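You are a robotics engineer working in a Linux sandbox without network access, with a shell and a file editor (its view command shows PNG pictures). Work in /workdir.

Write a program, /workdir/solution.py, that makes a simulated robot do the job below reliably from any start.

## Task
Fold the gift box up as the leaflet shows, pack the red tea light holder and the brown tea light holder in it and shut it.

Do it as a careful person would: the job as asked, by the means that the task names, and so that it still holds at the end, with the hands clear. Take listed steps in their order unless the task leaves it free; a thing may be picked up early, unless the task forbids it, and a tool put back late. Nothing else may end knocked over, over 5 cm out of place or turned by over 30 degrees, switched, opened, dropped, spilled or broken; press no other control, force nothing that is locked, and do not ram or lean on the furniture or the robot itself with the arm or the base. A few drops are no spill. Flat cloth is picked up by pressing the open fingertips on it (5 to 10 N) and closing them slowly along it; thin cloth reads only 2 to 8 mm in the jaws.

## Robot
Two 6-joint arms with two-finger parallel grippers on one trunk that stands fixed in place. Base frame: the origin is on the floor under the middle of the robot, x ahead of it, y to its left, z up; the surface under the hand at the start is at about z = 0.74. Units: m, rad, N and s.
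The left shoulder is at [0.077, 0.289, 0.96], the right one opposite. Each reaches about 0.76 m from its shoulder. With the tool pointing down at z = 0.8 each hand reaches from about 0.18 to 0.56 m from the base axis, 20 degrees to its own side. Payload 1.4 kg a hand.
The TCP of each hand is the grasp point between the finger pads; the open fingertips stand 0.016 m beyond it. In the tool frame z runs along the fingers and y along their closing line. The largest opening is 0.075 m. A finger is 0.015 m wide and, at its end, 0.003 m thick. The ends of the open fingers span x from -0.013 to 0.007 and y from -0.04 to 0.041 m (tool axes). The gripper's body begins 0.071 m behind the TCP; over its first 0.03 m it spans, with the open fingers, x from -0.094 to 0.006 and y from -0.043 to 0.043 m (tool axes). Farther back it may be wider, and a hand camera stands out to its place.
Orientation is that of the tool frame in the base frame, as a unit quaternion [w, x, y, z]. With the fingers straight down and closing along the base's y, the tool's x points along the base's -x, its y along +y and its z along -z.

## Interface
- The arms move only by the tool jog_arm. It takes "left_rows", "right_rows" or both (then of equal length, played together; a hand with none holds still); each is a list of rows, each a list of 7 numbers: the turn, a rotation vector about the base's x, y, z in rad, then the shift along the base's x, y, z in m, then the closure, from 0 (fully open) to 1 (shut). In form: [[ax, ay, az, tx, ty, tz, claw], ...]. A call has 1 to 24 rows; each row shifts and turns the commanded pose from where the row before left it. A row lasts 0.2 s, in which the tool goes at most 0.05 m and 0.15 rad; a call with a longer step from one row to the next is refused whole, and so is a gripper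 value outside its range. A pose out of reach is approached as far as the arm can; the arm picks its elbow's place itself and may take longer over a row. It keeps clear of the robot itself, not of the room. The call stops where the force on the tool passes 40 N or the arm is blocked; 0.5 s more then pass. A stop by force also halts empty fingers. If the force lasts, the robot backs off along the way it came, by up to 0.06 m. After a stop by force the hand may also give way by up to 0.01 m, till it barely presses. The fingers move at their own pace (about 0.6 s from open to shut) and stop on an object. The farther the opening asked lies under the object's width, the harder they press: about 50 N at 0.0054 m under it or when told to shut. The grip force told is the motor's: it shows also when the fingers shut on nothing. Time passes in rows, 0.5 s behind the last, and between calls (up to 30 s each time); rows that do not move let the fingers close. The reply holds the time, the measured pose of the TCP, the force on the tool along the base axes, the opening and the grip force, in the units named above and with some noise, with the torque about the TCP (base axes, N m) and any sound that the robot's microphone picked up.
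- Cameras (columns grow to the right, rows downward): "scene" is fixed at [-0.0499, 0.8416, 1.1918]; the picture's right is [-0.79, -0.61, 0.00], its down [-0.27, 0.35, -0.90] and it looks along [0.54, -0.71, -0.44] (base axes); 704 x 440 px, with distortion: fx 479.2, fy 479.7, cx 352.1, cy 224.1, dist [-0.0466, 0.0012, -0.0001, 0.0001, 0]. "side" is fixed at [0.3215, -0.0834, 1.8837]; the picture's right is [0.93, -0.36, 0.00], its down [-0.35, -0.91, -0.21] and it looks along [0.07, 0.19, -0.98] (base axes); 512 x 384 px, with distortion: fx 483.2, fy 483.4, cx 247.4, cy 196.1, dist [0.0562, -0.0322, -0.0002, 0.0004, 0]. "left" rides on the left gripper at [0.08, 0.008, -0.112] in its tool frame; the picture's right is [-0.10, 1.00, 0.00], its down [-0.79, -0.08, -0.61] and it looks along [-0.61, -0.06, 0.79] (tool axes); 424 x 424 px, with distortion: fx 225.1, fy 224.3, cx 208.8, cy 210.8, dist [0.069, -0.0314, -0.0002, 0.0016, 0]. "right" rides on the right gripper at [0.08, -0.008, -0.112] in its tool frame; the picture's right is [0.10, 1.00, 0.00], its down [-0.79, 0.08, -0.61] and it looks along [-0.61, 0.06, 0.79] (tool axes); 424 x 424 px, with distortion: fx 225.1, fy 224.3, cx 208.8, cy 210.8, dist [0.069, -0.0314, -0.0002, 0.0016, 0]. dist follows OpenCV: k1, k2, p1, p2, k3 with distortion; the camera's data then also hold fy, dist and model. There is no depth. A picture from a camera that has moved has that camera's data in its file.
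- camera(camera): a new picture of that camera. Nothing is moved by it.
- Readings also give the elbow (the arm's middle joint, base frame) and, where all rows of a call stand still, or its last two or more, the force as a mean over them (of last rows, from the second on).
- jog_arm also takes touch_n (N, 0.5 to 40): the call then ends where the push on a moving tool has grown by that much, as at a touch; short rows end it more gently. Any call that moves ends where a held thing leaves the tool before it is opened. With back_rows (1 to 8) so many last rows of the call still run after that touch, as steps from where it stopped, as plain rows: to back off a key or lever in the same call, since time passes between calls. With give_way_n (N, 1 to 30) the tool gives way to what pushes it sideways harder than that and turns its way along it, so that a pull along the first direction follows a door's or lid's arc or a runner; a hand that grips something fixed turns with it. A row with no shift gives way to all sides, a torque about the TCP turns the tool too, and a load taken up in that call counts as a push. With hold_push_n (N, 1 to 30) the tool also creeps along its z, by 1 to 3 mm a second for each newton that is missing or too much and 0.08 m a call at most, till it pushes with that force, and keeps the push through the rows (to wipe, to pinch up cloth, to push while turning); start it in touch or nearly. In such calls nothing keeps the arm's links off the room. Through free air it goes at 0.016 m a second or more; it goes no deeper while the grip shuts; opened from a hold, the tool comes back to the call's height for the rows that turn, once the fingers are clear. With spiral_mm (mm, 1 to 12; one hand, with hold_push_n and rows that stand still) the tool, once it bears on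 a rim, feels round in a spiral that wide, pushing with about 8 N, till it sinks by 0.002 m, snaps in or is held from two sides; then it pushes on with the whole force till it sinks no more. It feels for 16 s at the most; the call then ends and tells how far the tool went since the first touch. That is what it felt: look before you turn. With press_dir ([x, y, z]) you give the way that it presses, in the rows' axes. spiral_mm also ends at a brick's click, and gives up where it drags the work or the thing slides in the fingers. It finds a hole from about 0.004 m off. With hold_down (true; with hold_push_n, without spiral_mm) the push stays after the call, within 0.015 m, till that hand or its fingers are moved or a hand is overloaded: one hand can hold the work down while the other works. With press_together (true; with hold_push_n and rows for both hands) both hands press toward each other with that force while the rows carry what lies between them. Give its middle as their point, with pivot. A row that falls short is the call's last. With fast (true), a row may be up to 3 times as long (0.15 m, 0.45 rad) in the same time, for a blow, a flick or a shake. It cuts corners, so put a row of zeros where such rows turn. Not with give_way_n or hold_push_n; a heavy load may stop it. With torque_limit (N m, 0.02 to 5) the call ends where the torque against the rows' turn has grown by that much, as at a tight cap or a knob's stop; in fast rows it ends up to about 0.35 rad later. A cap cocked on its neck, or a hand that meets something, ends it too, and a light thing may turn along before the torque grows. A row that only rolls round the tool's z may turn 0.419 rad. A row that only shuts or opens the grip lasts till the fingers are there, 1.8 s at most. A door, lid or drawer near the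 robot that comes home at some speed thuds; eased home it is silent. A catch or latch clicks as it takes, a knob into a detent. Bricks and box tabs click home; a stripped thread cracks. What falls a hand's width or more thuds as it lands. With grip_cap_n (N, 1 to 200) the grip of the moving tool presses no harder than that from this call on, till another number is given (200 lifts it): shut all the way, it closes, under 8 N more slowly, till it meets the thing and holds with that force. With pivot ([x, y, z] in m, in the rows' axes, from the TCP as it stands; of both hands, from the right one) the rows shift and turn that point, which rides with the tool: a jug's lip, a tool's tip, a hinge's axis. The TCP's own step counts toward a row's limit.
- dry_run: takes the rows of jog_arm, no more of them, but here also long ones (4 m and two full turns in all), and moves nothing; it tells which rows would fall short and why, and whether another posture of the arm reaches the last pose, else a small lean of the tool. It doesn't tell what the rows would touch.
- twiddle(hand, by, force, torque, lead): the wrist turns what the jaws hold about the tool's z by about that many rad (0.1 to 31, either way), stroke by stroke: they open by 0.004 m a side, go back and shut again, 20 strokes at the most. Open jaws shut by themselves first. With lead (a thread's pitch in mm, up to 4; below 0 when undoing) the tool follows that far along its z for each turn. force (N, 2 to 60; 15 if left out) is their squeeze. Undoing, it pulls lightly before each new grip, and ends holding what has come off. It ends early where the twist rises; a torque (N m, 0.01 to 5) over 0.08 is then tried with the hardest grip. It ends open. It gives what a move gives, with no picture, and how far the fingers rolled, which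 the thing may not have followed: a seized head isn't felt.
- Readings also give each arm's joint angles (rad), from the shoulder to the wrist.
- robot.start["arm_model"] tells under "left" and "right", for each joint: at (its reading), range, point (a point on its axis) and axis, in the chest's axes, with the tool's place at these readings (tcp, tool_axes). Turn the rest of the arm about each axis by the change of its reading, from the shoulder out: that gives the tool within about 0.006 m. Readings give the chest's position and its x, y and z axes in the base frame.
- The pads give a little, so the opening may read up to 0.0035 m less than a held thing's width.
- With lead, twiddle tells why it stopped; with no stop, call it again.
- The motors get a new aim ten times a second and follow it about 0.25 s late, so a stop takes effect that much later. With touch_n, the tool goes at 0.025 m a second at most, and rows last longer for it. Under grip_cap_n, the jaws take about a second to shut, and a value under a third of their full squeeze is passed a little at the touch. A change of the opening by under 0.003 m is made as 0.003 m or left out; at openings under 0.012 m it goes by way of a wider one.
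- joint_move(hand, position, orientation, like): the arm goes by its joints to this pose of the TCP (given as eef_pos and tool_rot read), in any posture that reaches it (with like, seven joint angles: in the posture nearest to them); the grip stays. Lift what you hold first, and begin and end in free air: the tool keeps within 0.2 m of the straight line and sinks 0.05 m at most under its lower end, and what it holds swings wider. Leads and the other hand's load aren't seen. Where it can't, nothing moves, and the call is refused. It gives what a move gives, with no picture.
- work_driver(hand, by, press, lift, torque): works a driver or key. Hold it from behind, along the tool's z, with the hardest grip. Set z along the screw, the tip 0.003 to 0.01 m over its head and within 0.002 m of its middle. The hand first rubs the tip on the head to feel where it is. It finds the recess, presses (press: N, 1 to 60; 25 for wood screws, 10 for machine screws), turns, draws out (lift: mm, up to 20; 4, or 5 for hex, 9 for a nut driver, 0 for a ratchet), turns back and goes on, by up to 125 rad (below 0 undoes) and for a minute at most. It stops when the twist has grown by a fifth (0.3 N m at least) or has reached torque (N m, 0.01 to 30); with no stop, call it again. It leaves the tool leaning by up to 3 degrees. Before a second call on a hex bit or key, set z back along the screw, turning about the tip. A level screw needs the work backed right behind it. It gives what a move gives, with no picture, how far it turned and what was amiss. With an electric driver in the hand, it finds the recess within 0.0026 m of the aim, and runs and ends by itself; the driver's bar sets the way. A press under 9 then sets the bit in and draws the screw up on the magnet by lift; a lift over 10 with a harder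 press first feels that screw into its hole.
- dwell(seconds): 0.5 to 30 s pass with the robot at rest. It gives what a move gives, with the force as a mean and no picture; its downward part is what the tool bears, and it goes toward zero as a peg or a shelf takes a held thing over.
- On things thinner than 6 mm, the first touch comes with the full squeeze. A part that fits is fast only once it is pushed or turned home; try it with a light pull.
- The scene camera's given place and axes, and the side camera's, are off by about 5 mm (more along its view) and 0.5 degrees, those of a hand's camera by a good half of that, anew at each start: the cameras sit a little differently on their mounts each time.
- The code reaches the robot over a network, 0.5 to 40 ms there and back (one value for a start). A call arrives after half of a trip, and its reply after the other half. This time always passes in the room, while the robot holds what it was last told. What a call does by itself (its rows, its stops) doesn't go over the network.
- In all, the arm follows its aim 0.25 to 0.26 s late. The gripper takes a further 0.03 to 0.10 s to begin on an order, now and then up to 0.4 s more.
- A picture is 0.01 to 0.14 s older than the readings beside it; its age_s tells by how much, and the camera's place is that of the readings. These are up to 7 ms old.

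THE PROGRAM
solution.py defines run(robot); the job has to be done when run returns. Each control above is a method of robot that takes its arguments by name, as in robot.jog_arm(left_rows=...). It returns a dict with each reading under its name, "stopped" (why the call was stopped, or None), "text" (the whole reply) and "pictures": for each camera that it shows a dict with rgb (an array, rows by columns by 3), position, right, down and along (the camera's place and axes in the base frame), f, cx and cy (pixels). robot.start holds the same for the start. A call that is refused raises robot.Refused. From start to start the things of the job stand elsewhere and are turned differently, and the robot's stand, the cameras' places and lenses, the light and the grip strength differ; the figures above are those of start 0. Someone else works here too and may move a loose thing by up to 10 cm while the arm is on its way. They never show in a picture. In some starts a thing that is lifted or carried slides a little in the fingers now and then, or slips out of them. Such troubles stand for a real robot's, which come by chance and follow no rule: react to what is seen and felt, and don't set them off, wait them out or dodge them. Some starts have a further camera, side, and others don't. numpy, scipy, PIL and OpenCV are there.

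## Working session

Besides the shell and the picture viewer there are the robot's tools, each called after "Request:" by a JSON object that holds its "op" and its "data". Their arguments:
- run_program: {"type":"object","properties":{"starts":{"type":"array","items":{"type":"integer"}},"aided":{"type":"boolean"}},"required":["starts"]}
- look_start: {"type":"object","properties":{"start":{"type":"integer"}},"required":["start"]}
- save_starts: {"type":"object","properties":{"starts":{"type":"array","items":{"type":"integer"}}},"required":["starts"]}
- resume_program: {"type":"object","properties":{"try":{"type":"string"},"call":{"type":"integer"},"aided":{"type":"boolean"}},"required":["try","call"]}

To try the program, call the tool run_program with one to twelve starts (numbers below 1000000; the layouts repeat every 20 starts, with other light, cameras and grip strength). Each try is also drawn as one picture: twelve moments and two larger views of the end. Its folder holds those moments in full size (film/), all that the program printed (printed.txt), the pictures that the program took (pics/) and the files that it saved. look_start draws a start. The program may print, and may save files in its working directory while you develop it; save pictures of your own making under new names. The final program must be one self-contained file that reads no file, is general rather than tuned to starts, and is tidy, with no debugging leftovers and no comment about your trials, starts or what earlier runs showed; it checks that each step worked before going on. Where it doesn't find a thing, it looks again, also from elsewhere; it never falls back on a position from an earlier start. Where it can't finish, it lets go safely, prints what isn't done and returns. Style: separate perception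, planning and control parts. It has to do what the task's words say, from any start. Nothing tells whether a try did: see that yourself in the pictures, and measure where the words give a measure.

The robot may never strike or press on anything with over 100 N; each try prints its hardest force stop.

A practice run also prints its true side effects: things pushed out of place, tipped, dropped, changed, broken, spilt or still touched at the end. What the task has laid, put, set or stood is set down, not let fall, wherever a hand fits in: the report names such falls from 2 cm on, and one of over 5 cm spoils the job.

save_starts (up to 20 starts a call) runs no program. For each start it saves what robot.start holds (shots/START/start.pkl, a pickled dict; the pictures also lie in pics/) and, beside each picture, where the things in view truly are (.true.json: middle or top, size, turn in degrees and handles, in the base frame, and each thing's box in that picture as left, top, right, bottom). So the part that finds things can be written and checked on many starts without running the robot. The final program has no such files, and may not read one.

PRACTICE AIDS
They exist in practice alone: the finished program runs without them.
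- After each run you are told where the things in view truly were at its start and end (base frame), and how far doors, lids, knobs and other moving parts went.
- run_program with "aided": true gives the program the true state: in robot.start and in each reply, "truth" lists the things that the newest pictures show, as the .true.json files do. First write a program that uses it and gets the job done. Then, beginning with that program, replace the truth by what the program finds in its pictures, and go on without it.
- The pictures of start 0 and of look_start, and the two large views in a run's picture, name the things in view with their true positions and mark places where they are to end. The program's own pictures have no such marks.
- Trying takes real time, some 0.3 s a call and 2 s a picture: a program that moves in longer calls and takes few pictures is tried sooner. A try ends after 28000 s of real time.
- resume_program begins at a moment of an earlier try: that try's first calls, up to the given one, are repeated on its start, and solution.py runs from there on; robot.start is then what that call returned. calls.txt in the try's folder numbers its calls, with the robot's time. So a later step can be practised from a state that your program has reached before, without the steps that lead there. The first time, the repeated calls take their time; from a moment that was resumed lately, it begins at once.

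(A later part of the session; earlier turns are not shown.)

```bash
cd /workdir; cat src/70_job.py
```

```text
# ======================================================================================
# The job
# ======================================================================================

def rest_angle(reached, held):
    """Where a crease comes to rest after having been bent to an angle and held there for a while."""
    return reached - (10 + 0.4 * reached) * (0.76 + 0.26 * np.exp(-held / 15))


class Job:
    """The steps of the job, each repeated until the cameras bear it out."""

    def __init__(self, robot):
        self.body = Body(robot)
        self.tracker, self.planner, self.room = self.body.tracker, self.body.planner, self.body.planner.room
        self.holders = {}
        self.eyes = []

    # ---- keeping track ---------------------------------------------------------------

    def survey(self):
        """Find the blank, the holders and all else on the table, and learn the arms' reading errors."""
        body, tracker, views = self.body, self.tracker, []
        for side, way in (("right", -1), ("left", 1)):
            for x, y in ((250, 60), (480, 60), (480, 340), (250, 420), (380, 540)):
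                with suppress(Halted):
                    views.append(body.view_of((x, way * y, TABLE), [side]))
        for view in views:
            body.place_view(view)
        tracker.expect_box(frame(origin=(340, 100, 0)), 30, 6)
        tracker.expect_box(search_box(views, tracker.panel_poses(), 300, np.arange(-180, 180, 6)) @ tracker.box, 30, 6)
        showing = sorted((view for view in views if view.card.sum() > 4000), key=lambda view: -view.card.sum())
        if sum(tracker.observe(view, search=70) for view in showing) < 2:
            raise Unfinished("the blank was not found")
        for view in views:
            body.place_view(view)
        seen = [holder for view in views for holder in find_holders(view, np.array([400, -50, TABLE]), 400)]
        for holder in sorted(seen, key=lambda holder: holder.clarity):
            self.holders[holder.colour] = holder
        self.room.survey(views, tracker.panel_poses(), list(self.holders.values()))
        note("survey", *map(len, body.mount_shifts.values()), self.room.front, *[holder.foot for holder in self.holders.values()])

    def look(self, side):
        """Bring the estimate up to date from a hand's camera; halts if the box is not where it was."""
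        tracker, before = self.tracker, self.tracker.box
        view = self.body.view(side)
        if not tracker.observe(view) and overlap(view, tracker.panel_poses()) < 0.8:
            raise Halted("the box was not recognised")
        if np.linalg.norm(tracker.box[:3, 3] - before[:3, 3]) > 20:
            raise Halted("the box has moved")

    def find_box(self):
        """Search for the box from above, from one place after another."""
        tracker = self.tracker
        for shift in ((0, 0, 0), (60, -60, 0), (-60, 60, 0), (60, 90, 0), (-60, -90, 0)):
            tracker.loosen(40, 12, [name for name in BLANK.names[1:] if tracker.angle(name) > 5], 3)
            with suppress(Halted):
                view = self.body.view_of(tracker.box[:3, 3] + shift, distances=(380, 430, 330))
                if tracker.observe(view, search=130) and overlap(view, tracker.panel_poses()) > 0.75:
                    return
        raise Unfinished("the box was lost from sight")

    def inspect(self, *names):
        """Look at some panels from a place that suits them."""
        body = self.body
        plan = inspection_plan(self.planner, names, body.lenses, {side: body.pose(side) for side in SIDES}, self.eyes)
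        if plan.side is None:
            raise Halted("no place to look from")
        body.park(other(plan.side))
        body.travel(plan.side, plan.work.aims[0])
        self.eyes.append(place(plan.work.aims[0].pose, CAMERA))
        self.look(plan.side)

    def review(self, *names):
        """Take a first look at panels that have just been moved."""
        self.eyes = []
        self.inspect(*names)

    def measure(self, *names):
        """The angles of some panels, as two or more different views show them."""
        while len(self.eyes) < 2 + (max(map(self.tracker.doubt, names)) > 1.5):
            self.inspect(*names)
        return [self.tracker.angle(name) for name in names]

    def persist(self, done, attempt, tries):
        """Repeat an attempt until it is done, starting afresh after any hitch."""
        for left in range(tries, -1, -1):
            try:
                if done():
                    return
                if left:
                    attempt()
            except Halted as hitch:
                note("HITCH", hitch)
                for side in SIDES:
                    self.body.let_go(side)
                self.find_box()
        raise Unfinished(f"{tries} attempts have failed")

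    def check_grip(self, side):
        if not 1.2 < self.body.opening(side) < 14:
            raise Halted("the jaws missed the card")

    # ---- making room -----------------------------------------------------------------

    def site(self, name):
        return BLANK.crease_frame(self.tracker.panel_poses(), name)

    def slide(self, motion, plan):
        """Take the box by a wall and slide it over the table."""
        body, tracker, side, pinch = self.body, self.tracker, plan.side, plan.work.choice
        goal = motion @ tracker.box
        note("slide", side, pinch, goal[:2, 3], np.degrees(np.arctan2(goal[1, 0], goal[0, 0])), plan.merit)
        body.park(other(side))
        body.travel(side, plan.work.aims[0])
        self.look(side)
        body.settle(side, pinch.aim(tracker, 34).raised(35))
        body.settle(side, pinch.aim(tracker, 34), 8)
        held, motion = pinch.aim(tracker, 0), goal @ inverse(tracker.box)
        free = pinch.aim(tracker, 34).moved(motion)
        body.move(side, [held] * 6, grip=30)
        self.check_grip(side)
        aims = [held.raised(2).moved(part) for part in part_way(tracker.box, motion, np.linspace(0, 1, 9))]
        tracker.expect_box(goal, 6, 4)
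        body.move(side, aims, 14)
        body.glide(side, [free, free, free, free.raised(60)], 12)
        self.review("floor")

    def arrange(self, ways, ample=0.5):
        """Plan a step, after sliding the box to where the arms have more room for it if need be."""
        plan = self.planner.choose(*ways())
        for _ in range(2):
            move = plan.merit < ample and relocation(self.planner, *ways(), max(plan.merit + 0.15, -1))
            if not move:
                break
            self.slide(*move)
            plan = self.planner.choose(*ways())
        if plan.side is None:
            raise Unfinished("the arms have no room")
        note("plan", plan.side, plan.merit, plan.work.choice, plan.help and (plan.help.choice or place(inverse(self.tracker.box) @ plan.help.aims[1].pose, Z * TIP_Z)))
        return plan

    def take_up(self, plan):
        """Pin the blank down with the helping hand and bring the working one into place."""
        body, side, before = self.body, other(plan.side), self.tracker.box
        body.travel(side, plan.help.aims[0])
        self.look(side)
        aim = plan.help.aims[1].moved(self.tracker.box @ inverse(before))
        body.settle(side, aim.raised(10))
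        body.move(side, [replace(aim, force=-3 * Z)], 5)
        body.move(side, [aim], 9)
        body.travel(plan.side, plan.work.aims[0], make_way=False)
        self.look(plan.side)

    def unpin(self, side):
        self.body.glide(side, [self.body.here(side).raised(25)], 12)

    # ---- folding with one hand -------------------------------------------------------

    def bend(self, name):
        return self.tracker.angle(name) + self.tracker.angle("inner wall") * (name == "wall top")

    def stroke(self, side, name, stroke, goal, hold):
        """Swing a panel towards an angle with one hand and let it go again; tells how far it went, if it did."""
        body, tracker, site, start = self.body, self.tracker, self.site(name), self.bend(name)
        inset, roll, angle, held = stroke.inset(start), stroke.first_roll(start), start, 0
        steep, press = start > stroke.STEEP, stroke.press
        touch = stroke.aim(site, inset, roll, OPEN, 3)
        try:
            body.glide(side, [stroke.aim(site, inset - 10, roll, OPEN).raised(h) for h in (60, 15)])
            body.settle(side, touch.raised(10))
            body.move(side, [touch], 5)
            body.move(side, [stroke.aim(site, inset, roll, OPEN, press)], 9)
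            body.move(side, [stroke.aim(site, inset, roll, stroke.gap(inset, roll, start), press, 2,
                                        0 if steep else 6)], grip=16 if steep else 13)
            inset = -place(inverse(site) @ body.pose(side), fingertip(-stroke.flip, body.opening(side)))[0]
            note("grip", inset, body.opening(side))
            aims = []
            for roll, angle in stroke.course(inset, start, goal):
                aims.append(stroke.aim(site, inset, roll, stroke.gap(inset, roll, angle), press,
                                       *((3, 1) if steep else (4, 6))))
            body.move(side, aims, 12, slips=2)
            note("top", angle, aims[-1].opening)
            held = hold if angle > goal - 1 else 0
            body.wait(held)
            body.move(side, [stroke.aim(site, inset, roll * 0.7, min(body.opening(side) + 25, OPEN), 12),
                             stroke.aim(site, inset, 0, OPEN, 8)], 12)
            body.glide(side, [stroke.aim(site, inset, 0, OPEN).raised(45)], 15)
            halted = False
        except Halted:
            body.let_go(side)
            halted = True
        tracker.expect_angle(name, max(rest_angle(angle, held), start) - start + tracker.angle(name), 10)
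        tracker.loosen(4 + 8 * halted, 1.5 + 2 * halted, moving_with(name)[1:], 7 if angle > 110 and "side" in name else 1.5)
        self.review(name)
        return None if halted else angle

    def fold_up(self, name, low, goal, hold=25):
        """Crease a panel, by bending it towards a goal, until it rests at `low` degrees or more."""
        body, plan, setbacks, press = self.body, Plan(), [], 20

        def attempt():
            nonlocal goal, plan, press
            if plan.side is None or not self.planner.still_fits(plan, name):
                plan = self.arrange(lambda: (stroke_options(self.planner, name, setbacks, press), None))
            body.park(other(plan.side))
            body.travel(plan.side, plan.work.choice.key_aims(self.site(name))[0])
            self.look(plan.side)
            start = self.bend(name)
            reached = self.stroke(plan.side, name, plan.work.choice, *((goal, hold) if start > 48 else (min(goal, 125), 0)))
            if reached and reached > goal - 1:
                goal += np.clip((low + 3 - self.bend(name)) / 0.7, 0, 12)
            elif self.bend(name) < start + (0.5 if reached else 5):
                setbacks.append(plan.work.choice)
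                plan, press = Plan(), 20 if reached else max(press - 2, 16)

        def done():
            return self.bend(name) >= low - 3 and self.measure(name) and self.bend(name) >= low

        self.persist(done, attempt, 28)

    # ---- folding with both hands -----------------------------------------------------

    def twist(self, side, twist, hold):
        body, tracker = self.body, self.tracker
        poses, start = tracker.panel_poses(), tracker.angle(twist.name)
        rest = rest_angle(twist.limit, hold)
        body.settle(side, twist.aim(poses, start, 30).raised(25))
        body.settle(side, twist.aim(poses, start, 30), 8)
        body.move(side, [twist.aim(poses, start, 0)] * 7, grip=15)
        note("grip")
        self.check_grip(side)
        tracker.expect_angle(twist.name, (start + rest) / 2, 25)
        body.move(side, [twist.aim(poses, angle, 0) for angle in np.linspace(start, twist.limit, 16)], 12)
        note("turned", twist.limit)
        body.wait(hold)
        body.move(side, [twist.aim(poses, angle, 0) for angle in np.linspace(twist.limit, rest, 6)[1:]], 12)
        tracker.expect_angle(twist.name, rest, 8)
        tracker.loosen(1, 0.5, [BLANK.panels[twist.name].parent], 2)
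        free = twist.aim(poses, rest, 22)
        body.glide(side, [free, free, free, free.raised(50)], 12)

    def fold_ear(self, name, low=78, high=90):
        tracker, hold = self.tracker, 15
        goal = brentq(lambda a: rest_angle(a, hold) - (low + high) / 2, 0, 200)
        spots = [(x, y, abs(y) / 1200) for x in (-50, 0, 50) for y in (-165, -105, -45, 45, 105, 180)]

        def attempt():
            nonlocal goal
            plan = self.arrange(lambda: (twist_options(self.planner, name, goal), pin_options(self.planner, spots, 9)))
            twist = plan.work.choice
            self.take_up(plan)
            self.twist(plan.side, twist, hold * (twist.limit == goal))
            self.unpin(other(plan.side))
            self.review(name)
            if twist.limit == goal:
                goal += np.clip(((low + high) / 2 - tracker.angle(name)) / 0.7, 0, 12)

        def done():
            return tracker.angle(name) >= low - 3 and self.measure(name)[0] >= low

        self.persist(done, attempt, 6)

    def roll_over(self):
        """Stand the front wall up and fold the inner wall over the ears until its tabs click home."""
        body, tracker = self.body, self.tracker
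        spots = [(x, y, y / 400) for x in (-35, 0, 35) for y in (20, 40, 58)]
        plan = self.arrange(lambda: (roll_over_options(self.planner), pin_options(self.planner, spots, 20)))
        side, fold = plan.side, plan.work.choice
        self.take_up(plan)
        site, start = self.site("front wall"), tracker.angle("front wall")
        first = fold.raising(site, start, back_off=10)
        body.settle(side, first.backed(30))
        body.settle(side, first, 8)
        note("start")
        tracker.expect_angle("front wall", 45, 15)
        tracker.loosen(3, 1, ["wall top", "inner wall"], 8)
        for angle in [*np.linspace(start, 93, 7)[1:], 93]:
            body.servo({side: fold.raising(site, angle)}, 10, 4)
            note("raised", angle)
        for aim in fold.folding(site):
            body.servo({side: aim}, 11, 4, grip=40)
            note("fold")
        for opening in (26, 22, 20, 20, 20):
            body.move(side, [fold.aim(site, (HALF_CARD, 14), 0, opening, (-3, -8))] * 3, grip=60, slips=2)
            note("down")
            height = place(inverse(site) @ body.pose(side), Z * TIP_Z)[2]
            squeeze = fold.aim(site, (HALF_CARD, height), 0, 0.0, (-3, -2))
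            body.move(side, [squeeze] * 6, slips=2)
            note("squeezed")
            body.move(side, [replace(squeeze, opening=max(body.opening(side) + 5, 15))] * 4)
            note("eased", body.clicks)
            if body.clicks >= 2:
                break
        free = fold.aim(site, (11, height), 0, 30)
        body.glide(side, [free, free, free.raised(70)], 12)
        self.unpin(other(side))
        if body.clicks:
            for name, angle in (("front wall", 89), ("wall top", 83), ("inner wall", 96)):
                tracker.expect_angle(name, angle, 1.5)
        tracker.loosen(0, 0, ["near front ear", "far front ear", "near side", "far side"], 4)
        self.review("front wall", "inner wall")

    def front_locked(self):
        return self.body.clicks and self.bend("wall top") > 165 and self.tracker.angle("front wall") > 80

    def elevation(self):
        return self.tracker.angle("back wall") + self.tracker.angle("lid")

    def lift_lid(self, side, swing):
        body, tracker, start, rest = self.body, self.tracker, self.elevation(), 14
        body.settle(side, swing.lifting(tracker, start, 26).backed(32))
        body.settle(side, swing.lifting(tracker, start, 26), 8)
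        body.move(side, [swing.lifting(tracker, start, 0)] * 6, grip=30)
        self.check_grip(side)
        up, down = ([swing.lifting(tracker, a, 0) for a in np.linspace(*ends)]
                    for ends in ((start, swing.LIFT, 8), (swing.LIFT, rest, 5)))
        free = swing.lifting(tracker, rest, 45)
        tracker.expect_angle("back wall", rest, 5)
        tracker.expect_angle("lid", 0, 3)
        body.move(side, up, 12)
        body.wait(4)
        note("lifted")
        body.move(side, down, 12)
        body.glide(side, [free, free, free, Aim(free.backed(50).pose, OPEN)], 12)
        self.look(side)

    def push_lid_up(self, side, swing):
        body, tracker = self.body, self.tracker
        aims = swing.pushing(self.site("back wall"), self.elevation())
        body.glide(side, [aims[0].raised(75)])
        body.settle(side, aims[0], 12)
        tracker.expect_angle("back wall", 44, 10)
        tracker.expect_angle("lid", 8, 4)
        body.move(side, aims[1:], 10)
        note("pushed")
        body.wait(12)
        back = rotate(tracker.box[:3, :3], Y)
        body.glide(side, [aims[-1].moved(frame(origin=back * 175 - Z * 15)),
                          aims[-1].moved(frame(origin=back * 200 + Z * 50))], 14)

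    def raise_back(self):
        tracker, planner = self.tracker, self.planner
        spots = [(x, y, abs(y + 20) / 300) for x in (-35, 0, 35) for y in (-35, -22, -10)]
        plan = self.arrange(lambda: (swing_options(planner), planner.rate_card_room(
            pin_options(planner, spots, 20, (0, 11, 22, 34)), poses=posed(tracker, back_wall=90, lid=14))), 0.3)
        self.take_up(plan)
        if self.elevation() < 9:
            self.lift_lid(plan.side, plan.work.choice)
        if self.elevation() >= 9:
            self.push_lid_up(plan.side, plan.work.choice)
        self.unpin(other(plan.side))
        self.review("back wall", "lid")

    # ---- packing ---------------------------------------------------------------------

    def in_box(self, holder):
        x, y, _ = place(inverse(self.tracker.box), holder.foot)
        return abs(x) < 60 and abs(y) < 55

    def spot_holder(self, colour, view, reach):
        """Bring a holder's place up to date from a view; tells whether it is seen there."""
        near = self.holders[colour].foot if colour in self.holders else np.array([400, -100, TABLE])
        seen = [holder for holder in find_holders(view, near, reach) if holder.colour == colour]
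        if seen:
            self.holders[colour] = min(seen, key=lambda holder: np.linalg.norm(holder.foot - near))
        return bool(seen)

    def find_holder(self, colour):
        """Look for a holder where it last was, then all over the table."""
        last = [self.holders[colour].foot] if colour in self.holders else []
        for target in last + [self.tracker.box[:3, 3]] + list(product((270, 500), (-150, -350, 100, 350), [TABLE])):
            with suppress(Halted):
                if self.spot_holder(colour, self.body.view_of(target, distances=(330, 380, 430)), 400):
                    return
        raise Unfinished(f"the {colour} tea light holder was not found")

    def others(self, colour):
        return [holder for holder in self.holders.values() if holder.colour != colour]

    def carry_holder(self, colour, plan):
        """Pick a holder up and set it down as planned."""
        body, side, pick, put = self.body, plan.side, plan.work.choice, plan.help.choice
        note("carry", side, plan.merit, pick, put)
        body.park(other(side))
        box = self.tracker.box
        if self.in_box(Holder(colour, put.foot, 0)):
            body.travel(side, put.aim(OPEN).raised(put.HOVER))
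            self.look(side)
            put.foot = place(self.tracker.box @ inverse(box), put.foot)
        body.travel(side, pick.aim(OPEN).raised(pick.HOVER))
        for height in (pick.HOVER, 35):
            body.settle(side, pick.aim(OPEN).raised(height))
            if not self.spot_holder(colour, body.view(side), 60):
                return
            note("holder", self.holders[colour].foot - pick.foot)
            if np.linalg.norm(self.holders[colour].foot - pick.foot) > 30:
                return
            pick.foot = self.holders[colour].foot
        body.settle(side, pick.aim(OPEN).raised(25))
        body.move(side, [pick.aim(OPEN, 3)], 6)
        note("down")
        body.move(side, [pick.aim(40, 1)] * 6, grip=30)
        note("gripped")
        if not 2 * HOLDER_RADIUS - 6 < body.opening(side) < 2 * HOLDER_RADIUS + 3:
            return body.let_go(side)
        body.glide(side, [pick.aim(40).raised(pick.HOVER)], 15)
        body.travel(side, put.aim(40).raised(put.HOVER), make_way=False)
        body.settle(side, put.aim(40).raised(60))
        body.settle(side, put.aim(40).raised(12), 12)
        body.move(side, [put.aim(40, 4)], 5)
        note("set")
        self.holders[colour].foot = put.foot
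        loose = put.aim(put.LOOSE)
        body.glide(side, [replace(loose, force=-2 * Z)] * 3 + [loose.raised(put.HOVER)], 12)

    def pack(self, colour):
        planner = self.planner

        def attempt():
            foot, others = self.holders[colour].foot, self.others(colour)
            self.room.furnish(others)
            inside = box_spots(self.tracker, others)
            plan = carry_plan(planner, foot, inside)
            if plan.merit < 0.3:
                onward = [(spot, 1 - carry_plan(planner, spot, inside[::3]).merit)
                          for spot, _ in sorted(table_spots(planner), key=lambda spot: spot[1])[:24:3]]
                relay = carry_plan(planner, foot, [spot for spot in onward if spot[1] < 1])
                plan = relay if relay.merit > plan.merit + 0.1 else plan
            if plan.side is None:
                raise Unfinished(f"the {colour} tea light holder is out of reach")
            self.carry_holder(colour, plan)

        def done():
            self.find_holder(colour)
            self.room.furnish(list(self.holders.values()))
            return self.in_box(self.holders[colour])

        self.persist(done, attempt, 7)

    # ---- shutting --------------------------------------------------------------------

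    def gape(self):
        return 180 - self.elevation()

    def lower_lid(self, plan):
        """Swing the lid down until its flap stands just above the front wall."""
        body, tracker = self.body, self.tracker
        rear, front, straddle, tuck = plan.side, other(plan.side), plan.work.choice, plan.help.choice
        body.park(rear)
        body.travel(front, plan.help.aims[0])
        self.look(front)
        site = self.site("back wall")
        body.settle(front, tuck.stop(site, 0, 10), 10)
        body.move(front, [tuck.stop(site)])
        body.travel(rear, straddle.behind(site, tracker), make_way=False)
        self.look(rear)
        site = self.site("back wall")
        tracker.expect_angle("back wall", 60, 10)
        tracker.expect_angle("lid", 50, 15)
        for gape in (110, 90, 75, 60, 45, 35, 28):
            body.move_together({front: [tuck.stop(site, 2)], rear: [straddle.on_lid(site, gape, 3)]}, 10)
            both("gape", gape)
        body.wait(8)
        backing = straddle.on_lid(site, 21, 2, 0.0)
        body.move(rear, [replace(backing, opening=backing.opening - 6)] * 3)
        both("backed")
        body.glide(front, [body.here(front).backed(25), tuck.on_flap(site, 25, 60, 0, 22)], 12)
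        tracker.expect_angle("back wall", 88, 2)
        tracker.expect_angle("lid", 70, 5)
        tracker.loosen(4, 1.5, ["flap"], 2)
        self.look(front)
        for _ in range(3):
            if 19 < self.gape() < 24:
                break
            lift = np.clip(21.5 - self.gape(), -10, 10)
            body.move(rear, [body.holding[rear].moved(frame(origin=Z * lift))] * 2)
            both("trimmed", lift)
            tracker.expect_angle("lid", tracker.angle("lid") - lift, 3)
            tracker.loosen(1, 0.3, ["back wall"], 1)
            self.look(front)

    def tuck_flap(self, plan):
        """Push the flap in over the front wall and lower the lid after it."""
        body, tracker, rear, front, tuck = self.body, self.tracker, plan.side, other(plan.side), plan.help.choice
        site, gape = self.site("back wall"), self.gape()
        hold = replace(body.here(rear), point=plan.work.aims[-1].point)
        body.settle(front, tuck.on_flap(site, gape, 60, 0, 6), 8)
        for angle in (70, 85, 100, 112, 112):
            body.servo({rear: hold, front: tuck.on_flap(site, gape - 1, angle)}, 6)
            both("push", gape, angle)
        for share in (0.3, 0.6, 0.9, 1, 1):
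            body.servo({rear: hold.raised(-share * (gape - 7)),
                        front: tuck.on_flap(site, gape - 1 - share * (gape - 17), 112 - 5 * share)}, 11)
            both("down", share)
        body.glide(front, [body.here(front).backed(12), tuck.on_flap(site, 25, 60, 0, 22)], 8)
        tracker.expect_angle("lid", 82, 4)
        tracker.expect_angle("flap", 80, 15)
        tracker.loosen(4, 1.5, ["back wall"], 2)
        self.look(front)

    def press_lid(self, plan):
        body, rear, front, tuck = self.body, plan.side, other(plan.side), plan.help.choice
        site = self.site("back wall")
        body.glide(front, [tuck.on_lid(site, 55), tuck.on_lid(site, 30)], 12)
        for height in (15, 5, 1, 1):
            body.servo({front: tuck.on_lid(site, height)}, 10)
            both("press", height)
        free = Aim(body.pose(rear), OPEN)
        body.glide(rear, [free, free, free.raised(70)])
        body.wait(15)
        both("held")
        body.glide(front, [body.here(front).raised(50)], 12)
        for name, angle, spread in (("back wall", 87, 2), ("lid", 90, 3), ("flap", 89, 2)):
            self.tracker.expect_angle(name, angle, spread)

    def shut(self):
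        plan = self.arrange(lambda: (straddle_options(self.planner), tuck_options(self.planner)))
        self.lower_lid(plan)
        self.tuck_flap(plan)
        if self.tracker.angle("flap") < 75:
            raise Halted("the flap has stayed outside")
        self.press_lid(plan)
        self.tracker.loosen(3, 1)
        self.review("lid")

    def steps(self):
        """The whole job: for each step what it achieves, and the action."""
        planner, persist = self.planner, self.persist
        yield "find the blank", self.survey
        for name in sorted(("near side", "far side"), key=lambda n: -planner.choose(stroke_options(planner, n)).merit):
            yield f"fold the {name} up", partial(self.fold_up, name, 81, 146)
        for name in ("near front ear", "far front ear", "near back ear", "far back ear"):
            yield f"fold the {name} in", partial(self.fold_ear, name)
        yield "crease the wall top", partial(self.fold_up, "wall top", 80, 160)
        yield "fold the front wall up", partial(self.fold_up, "front wall", 28, 88)
        yield "lock the front wall", partial(persist, self.front_locked, self.roll_over, 4)
        for name in ("far wing", "near wing"):
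            yield f"fold the {name} in", partial(self.fold_up, name, 91, 157)
        yield "fold the flap in", partial(self.fold_up, "flap", 58, 114, 5)
        yield "raise the back wall", partial(persist, lambda: self.elevation() > 38, self.raise_back, 4)
        for colour in ("red", "brown"):
            yield f"pack the {colour} tea light holder", partial(self.pack, colour)
        yield "shut the lid", partial(persist, lambda: self.gape() < 6, self.shut, 5)

    def withdraw(self):
        """Take both hands clear of everything."""
        for side in SIDES:
            self.body.let_go(side)
            with suppress(Halted):
                self.body.park(side)


def run(robot):
    job = Job(robot)
    steps = job.steps()
    for what, action in steps:
        try:
            action()
        except (Unfinished, Halted, robot.Refused) as reason:
            print(f"Could not {what}: {reason}.")
            print("Also not done:", ", ".join(what for what, _ in steps) or "nothing")
            break
    else:
        print("The box is folded, packed and shut.")
    job.withdraw()
```

```bash
cd /workdir; cat src/60_control.py; cat dev/harness.py; cat tools/build.py; ps aux | grep mental | head; nproc
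```

```text
# ======================================================================================
# Control
# ======================================================================================

class Halted(Exception):
    """The robot stopped a move or could not follow it."""


class Body:
    """Moves the arms to aims and takes pictures, keeping the tracker in step."""

    def __init__(self, robot):
        self.robot, self.reply = robot, robot.start
        self.arms = {side: Arm(robot.start["arm_model"][side], robot.start["chest position"]) for side in SIDES}
        self.tracker = Tracker(self.arms)
        self.planner = Planner(self.tracker)
        self.command = {side: self.read_pose(side) for side in SIDES}
        self.wanted_opening = {side: OPEN for side in SIDES}
        self.mount_shifts = {side: [] for side in SIDES}
        self.table_colours = {side: [] for side in SIDES}
        self.lenses = {}
        self.holding = {}
        self.clicks = 0

    def read_pose(self, side):
        w, x, y, z = self.reply[side + "_tool_rot"]
        return frame(Rotation.from_quat([x, y, z, w]).as_matrix(), 1000 * np.array(self.reply[side + "_eef_pos"]))

    def reading(self, side):
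        """The joint angles as read, less what the links give under the present load."""
        q, aimed = self.arms[side].solve(np.array([self.read_pose(side), self.command[side]]))
        if np.isnan(q).any():
            return np.array(self.reply[side + "_joint angles"])[Arm.JOINTS]
        return q - Arm.FLEX * np.nan_to_num(aimed - q)

    def opening(self, side):
        return 1000 * self.reply[side + "_gripper_width"]

    def pose(self, side):
        return self.tracker.hand_pose(side, self.reading(side))

    def here(self, side):
        return Aim(self.pose(side), self.wanted_opening[side])

    def force(self, side, point):
        """The force that a point of the tool exerts, judged by how far the joints trail their aim."""
        arm, q = self.arms[side], self.reading(side)
        torque = Arm.STIFFNESS * (arm.solve(self.command[side]) - q) / (1 + Arm.FLEX)
        weight = 1 / np.array([0.4, 0.7, 0.5, 0.06, 0.06, 0.08])
        leverage = arm.leverage(q, place(arm.pose(q), point))
        return np.linalg.lstsq(leverage * weight[:, None], np.nan_to_num(torque) * weight, rcond=None)[0]

    def _rows(self, paths, step):
        """Rows for each hand that take it through its aims, in step with the other hand, and each row's aim."""
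        goals = {side: self.arms[side].pose(self.planner.joints(side, aims)[1]) for side, aims in paths.items()}
        if np.isnan(list(goals.values())).any():
            raise Halted("an aim is out of reach")
        rows, heading_for = {side: [] for side in paths}, []
        for k in range(len(next(iter(paths.values())))):
            ways = {side: np.r_[rotation_vector(goals[side][k, :3, :3] @ self.command[side][:3, :3].T),
                                (goals[side][k, :3, 3] - self.command[side][:3, 3]) / 1000] for side in paths}
            count = 1 + int(max(max(np.linalg.norm(way[:3]) / 0.14, np.linalg.norm(way[3:]) * 1000 / step)
                                for way in ways.values()))
            heading_for += [k] * count
            for side, aims in paths.items():
                for opening in np.linspace(self.wanted_opening[side], aims[k].opening, count + 1)[1:]:
                    rows[side].append(np.r_[ways[side] / count, np.clip(1 - opening / OPEN, 0, 1)].tolist())
                self.command[side], self.wanted_opening[side] = goals[side][k], aims[k].opening
        return rows, heading_for

    def move_together(self, paths, step=8.0, grip=None, slips=0):
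        """Take hands through their aims, by at most `step` a row, with the grip limited to `grip` newtons.

        Card that folds between the jaws feels like a thing slipping out; so many `slips` are passed over.
        """
        rows, heading_for = self._rows(paths, step)
        options = {} if grip is None else {"grip_cap_n": grip}
        for first in range(0, len(heading_for), 24):
            self.reply = self.robot.jog_arm(**{side + "_rows": rows[side][first:first + 24] for side in rows}, **options)
            self.clicks += self.reply.get("heard", "").count("click")
            trouble = self.reply["stopped"] or next((v for k, v in self.reply.items() if "reach" in k), None)
            if trouble:
                self.command.update({side: self.read_pose(side) for side in (SIDES if self.reply["stopped"] else paths)})
                slip = re.search(r"row (\d+).*left the tool", trouble)
                if not (slip and slips):
                    raise Halted(trouble)
                row = min(first + int(slip[1]), len(heading_for)) - 1
                self.wanted_opening.update({side: OPEN * (1 - rows[side][row][6]) for side in paths})
                note("slip", row)
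                for side in set(self.holding) - set(paths):
                    self.move(side, [self.holding[side]])
                return self.move_together({side: aims[heading_for[row]:] for side, aims in paths.items()},
                                          step, grip, slips - 1)
        self.holding.update({side: aims[-1] for side, aims in paths.items()})

    def move(self, side, aims, step=8.0, grip=None, slips=0):
        self.move_together({side: aims}, step, grip, slips)

    def servo(self, aims, limit, step=6.0, grip=None):
        """Go to an aim with each hand, leading it by what it now trails, up to about `limit` newtons."""
        paths = {}
        for side, aim in aims.items():
            arm, reading = self.arms[side], self.reading(side)
            most = limit * np.linalg.norm(arm.leverage(reading, place(arm.pose(reading), aim.point)), axis=1)
            lead = np.clip(arm.solve(self.command[side]) - reading, -most / Arm.STIFFNESS, most / Arm.STIFFNESS)
            pose = self.tracker.hand_pose(side, self.tracker.joints_for(side, aim.pose)[1] + lead)
            paths[side] = [Aim(pose, aim.opening, point=aim.point)]
        self.move_together(paths, step, grip, slips=2)

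    def glide(self, side, aims, step=20.0):
        """Move through free air; the next move then starts from where the hand has truly come to rest."""
        self.move(side, aims, step)
        self.command[side] = self.read_pose(side)
        del self.holding[side]

    def settle(self, side, aim, step=20.0):
        """Go through free air to an aim and correct what the joints' friction leaves."""
        for _ in range(3):
            self.glide(side, [aim], step)
            if np.linalg.norm(place(self.pose(side), aim.point) - place(aim.pose, aim.point)) < 2.0:
                break

    def rise(self, side, height=75.0):
        """Lift a hand straight up until its fingertips are that high above the table."""
        here = self.here(side)
        lowest = carry(here.pose, fingertip(np.array([-1, 1]), self.opening(side)))[:, 2].min()
        if lowest < TABLE + height - 8:
            self.glide(side, [here.raised(TABLE + height - lowest)])

    def _route(self, side, aim):
        second, arm = other(side), self.arms[other(side)]
        joints = np.array([self.reading(second), arm.solve(self.command[second])])
        spheres = arm.spheres(np.where(np.isnan(joints), joints[0], joints), self.opening(second))
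        opening = max(aim.opening, self.opening(side))
        return self.planner.route(side, self.reading(side), aim, opening, spheres.reshape(-1, 3))

    def travel(self, side, aim, make_way=True):
        """Go through free air to an aim, if need be after sending the other arm out of the way."""
        for attempt in range(3):
            try:
                self.rise(side)
                route, room = self._route(side, aim)
                if make_way and (room < 0.6 or attempt):
                    self.park(other(side))
                    route, room = self._route(side, aim)
                if room > 0:
                    return self.glide(side, route, 45.0)
            except Halted:
                pass
        raise Halted("no free way")

    def wait(self, seconds):
        if seconds >= 0.5:
            self.reply = self.robot.dwell(seconds=float(min(seconds, 30)))

    def place_view(self, view):
        """Give a view the best pose now known for it."""
        if self.mount_shifts[view.side]:
            view.mount = frame(origin=np.median(self.mount_shifts[view.side], 0)) @ view.given_mount
        view.pose = self.tracker.camera_pose(view)

    def view(self, side):
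        """A new picture from a hand's camera."""
        picture, second = self.robot.camera(camera=side)["pictures"][side], other(side)
        view = HandView(picture, side, self.reading(side), self.read_pose(side))
        shifts, colours = self.mount_shifts[side], self.table_colours[side]
        if self.opening(side) > OPEN - 0.5 and len(shifts) < 7 and self.pose(side)[2, 3] > TABLE + 50:
            shifts += [shift for shift in [mount_shift(view)] if shift is not None]
        self.place_view(view)
        view.hide_own_hand(self.opening(side))
        if side not in self.lenses:
            self.lenses[side] = deepcopy(view)
        true = self.reading(second) + self.tracker.state[Tracker.OFFSETS[second]]
        view.hide_spheres(self.arms[second].spheres(true, self.opening(second)), SPHERE_RADII)
        if len(colours) < 5:
            colours.append(view.table_colour())
        view.classify(np.median(colours, 0))
        return view

    def view_of(self, target, sides=SIDES, **where):
        """A picture of a point of the table from above."""
        options = self.planner.rate_card_room(viewing_options(np.array(target, float), **where), spare=2)
        plan = self.planner.choose(options, sides=sides)
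        if plan.side is None:
            raise Halted("no place to look from")
        self.travel(plan.side, plan.work.aims[0])
        return self.view(plan.side)

    def park(self, side):
        way = 1 if side == "left" else -1
        aim = tip_aim(np.eye(4), (235, way * 520, 925), spin(Z, way * 55 + 90) @ attitude(1), OPEN)
        if np.linalg.norm(aim.pose[:3, 3] - self.pose(side)[:3, 3]) > 30:
            self.travel(side, aim, make_way=False)

    def let_go(self, side):
        """Ease a hand off whatever it touches, open it a little and lift it clear."""
        for _ in range(3):
            try:
                self.command[side] = self.read_pose(side)
                loose = Aim(self.pose(side), min(max(self.opening(side) + 12, self.wanted_opening[side]), OPEN))
                self.glide(side, [loose] * 4 + [loose.backed(12)], 8)
                self.rise(side)
                return self.glide(side, [Aim(self.pose(side), OPEN)] * 3)
            except Halted:
                pass
"""dev wrapper: logs calls, truth, overlays; checkpoints for resume"""
import pickle,time,traceback,os,sys
from viz import *
import lib
np.set_printoptions(precision=1,suppress=True,linewidth=200)
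class Rec:
    def __init__(s,robot,n=0):
        s.robot=robot;s.start=robot.start;s.Refused=robot.Refused;s.n=n;s.truth={};s.box=None;s.extra=[];s.seen(robot.start)
    def seen(s,r):
        s.fresh=tangles(r.get('truth'));s.truth.update(s.fresh)
        for t in r.get('truth') or []:
            if t['name']=='gift box': s.box=(round(t['centre'][0]*1000),round(t['centre'][1]*1000),round(t['centre'][2]*1000)-741,t['yaw'],t['tilt'])
        std={'stopped','text','clock','truth','pictures','chest position','chest axes','taken','arm_model'}
        s.extra+=[(s.n,k,v) for k,v in r.items() if k not in std and not k.startswith(('left_','right_')) and 'joints allow' not in k]
    def __getattr__(s,name):
        f=getattr(s.robot,name)
        def g(**k):
            s.n+=1;r=f(**k);s.seen(r);return r
        return g
class H:
    job=None;rec=None;out=None;last='left';looks=[];verbose=False;cheat=False
def p(*a): print(*a,file=H.out,flush=True)
def fmt(a): return f'{a:.1f}' if isinstance(a,(float,np.floating)) else str(a.round(1)) if isinstance(a,np.ndarray) else str(a)
def status():
    b=H.job.body;s=H.last;T=b.tracker;pt=getattr(H,'pt',fingertip(0,0.))
    M=inverse(T.box)@b.pose(s);F=T.box[:3,:3].T@b.force(s,pt);ex=H.rec.extra;H.rec.extra=[]
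    return f"{s[0]} {fmt(place(M,pt))} F{F.round().astype(int)} f{np.linalg.norm(b.reply[s+'_wrist_force']):.0f} w{b.opening(s):.0f} | "+' '.join(f'{SH[k]}{v:.0f}'+'?'*(k not in H.rec.fresh) for k,v in H.rec.truth.items() if abs(v)>1.5 and (H.watch is None or SH[k] in H.watch))+(f' {ex}'[:150] if ex and 'stops so far' not in str(ex) and 'stopped' not in str(ex) else '')
H.watch=None
def note(*w): p(H.rec.n,*map(fmt,w),'|',status())
lib.note=note
_move=Body.move_together
def move(self,paths,*a,**k):
    H.last=list(paths)[-1];H.pt=paths[H.last][-1].point;H.pts={**getattr(H,'pts',{}),**{s:v[-1].point for s,v in paths.items()}}
    self.__dict__.setdefault('clicks',0)
    try:_move(self,paths,*a,**k)
    except Halted as e: note('HALT',e);raise
    if H.verbose: note('.')
Body.move_together=move
_obs=Tracker.observe
def observe(self,view,search=0.):
    side,reading=view.side,view.reading
    before=(self.state.copy(),self.covariance.copy(),dict(self.correction));h0=inverse(self.box)@self.hand_pose(side,reading);vague=[n for n in BLANK.names if self.doubt(n)>2]
    if H.cheat:
        for n,v in H.rec.fresh.items(): self.expect_angle(n,v,.5)
        if H.rec.box and np.hypot(*(self.state[:2]-H.rec.box[:2]))>28: search=max(search,50)
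    ok=_obs(self,view,search);h1=inverse(self.box)@self.hand_pose(side,reading);H.last=side
    cv2.imwrite(f'look{H.rec.n:03d}.jpg',overlay(view,self.panel_poses()))
    tr=H.rec.truth
    H.looks.append((H.rec.n,side,view.data,np.packbits(view.usable),reading,view.mount,before,dict(tr),H.rec.box,search,np.median(H.job.body.table_colours[side],0),set(H.rec.fresh)))
    e=np.r_[self.state[:2],np.degrees(self.state[2])]-np.array(H.rec.box or (0,)*5)[[0,1,3]]
    p(H.rec.n,'  look',side[0],f'q{self.quality:.2f}/{overlap(view,self.panel_poses()):.2f} j{(h1[:3,3]-h0[:3,3]).round().astype(int)}',' '.join(f'{SH[n]}{self.angle(n):.0f}~{self.doubt(n):.0f}({tr.get(n,np.nan):.0f}{"?"*(n not in H.rec.fresh)})' for n in BLANK.names[1:] if n in vague or (n in H.rec.fresh and abs(self.angle(n)-tr[n])>3)),'err',e.round().astype(int))
    return ok
Tracker.observe=observe
def mark(tag):
    b=H.job.body;r=b.robot;b.robot=None;rep=b.reply;b.reply={k:v for k,v in rep.items() if k!='pictures'}
    pickle.dump((H.job,H.rec.n,H.rec.truth),open(f'ck{H.rec.n}.pkl','wb'));b.robot=r;b.reply=rep
    p(H.rec.n,'=== MARK',tag,'t',round(rep['clock']),' '.join(f'{SH[k]}{v:.0f}' for k,v in H.rec.truth.items() if abs(v)>1.5),H.rec.box)
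def begin(robot,ck=None):
    H.out=open('out.txt','w');H.rec=Rec(robot)
    if ck:
        H.job,H.rec.n,tr=pickle.load(open('/workdir/runs/'+ck,'rb'));H.job.body.robot=H.rec;H.job.body.__dict__.setdefault('holding',{});H.rec.truth={**tr,**H.rec.truth}
    else: H.job=Job(H.rec)
    return H.job
def guarded(f):
    def run(robot):
        t=time.time()
        try: f(robot)
        except BaseException: p(traceback.format_exc()[-1500:])
        p('wall',round(time.time()-t),'clock',H.job.body.reply['clock'],'n',H.rec.n)
        pickle.dump(H.looks,open('looks.pkl','wb'))
    return run
def snap(cam='scene'): 
    r=H.rec.camera(camera=cam);cv2.imwrite(f'snap{H.rec.n:03d}.jpg',r['pictures'][cam]['rgb'][...,::-1])
def both(*w):
    b=H.job.body;T=b.tracker;x,y,_,yaw,tilt=H.rec.box;B=frame(spin(Z,yaw),(x,y,741.5));o=[]
    for s in SIDES:
        pt=H.pts.get(s,fingertip(0,0.));o.append(f"{s[0]}{place(inverse(B)@b.pose(s),pt).round().astype(int)} F{(B[:3,:3].T@b.force(s,pt)).round().astype(int)} w{b.opening(s):.0f}")
    p(H.rec.n,*map(fmt,w),*o,' '.join(f'{SH[k]}{v:.0f}'+'?'*(k not in H.rec.fresh) for k,v in H.rec.truth.items() if SH[k] in 'B D LW RW P'.split()),H.rec.box)
lib.both=both
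TAGS='survey S1 S2 E1 E2 E3 E4 T F R W1 W2 P B H1 H2 D'.split()+['x']*9
def drive(robot,ck=None,first=None,last=None):
    j=ck if isinstance(ck,Job) else begin(robot,ck);on=first is None
    try:
        for tag,(_,step) in zip(TAGS,j.steps()):
            on=on or tag==first
            if not on: continue
            step();mark(tag)
            if tag==last: break
    except (Unfinished,Halted) as e: p('UNFINISHED',e);mark('fail')
    snap()
    return j
"""build.py [driver]: concatenates src/*.py -> dev/lib.py ; with 'final' also -> solution.py"""
import glob,sys
s=''.join(open(f).read() for f in sorted(glob.glob('/workdir/src/*.py')))
open('/workdir/dev/lib.py','w').write(s)
if len(sys.argv)>1 and sys.argv[1]=='final': open('/workdir/solution.py','w').write(s)
agent     7993  0.0  0.0   4320  2604 ?        S    06:02   0:00 grep mental
2
```

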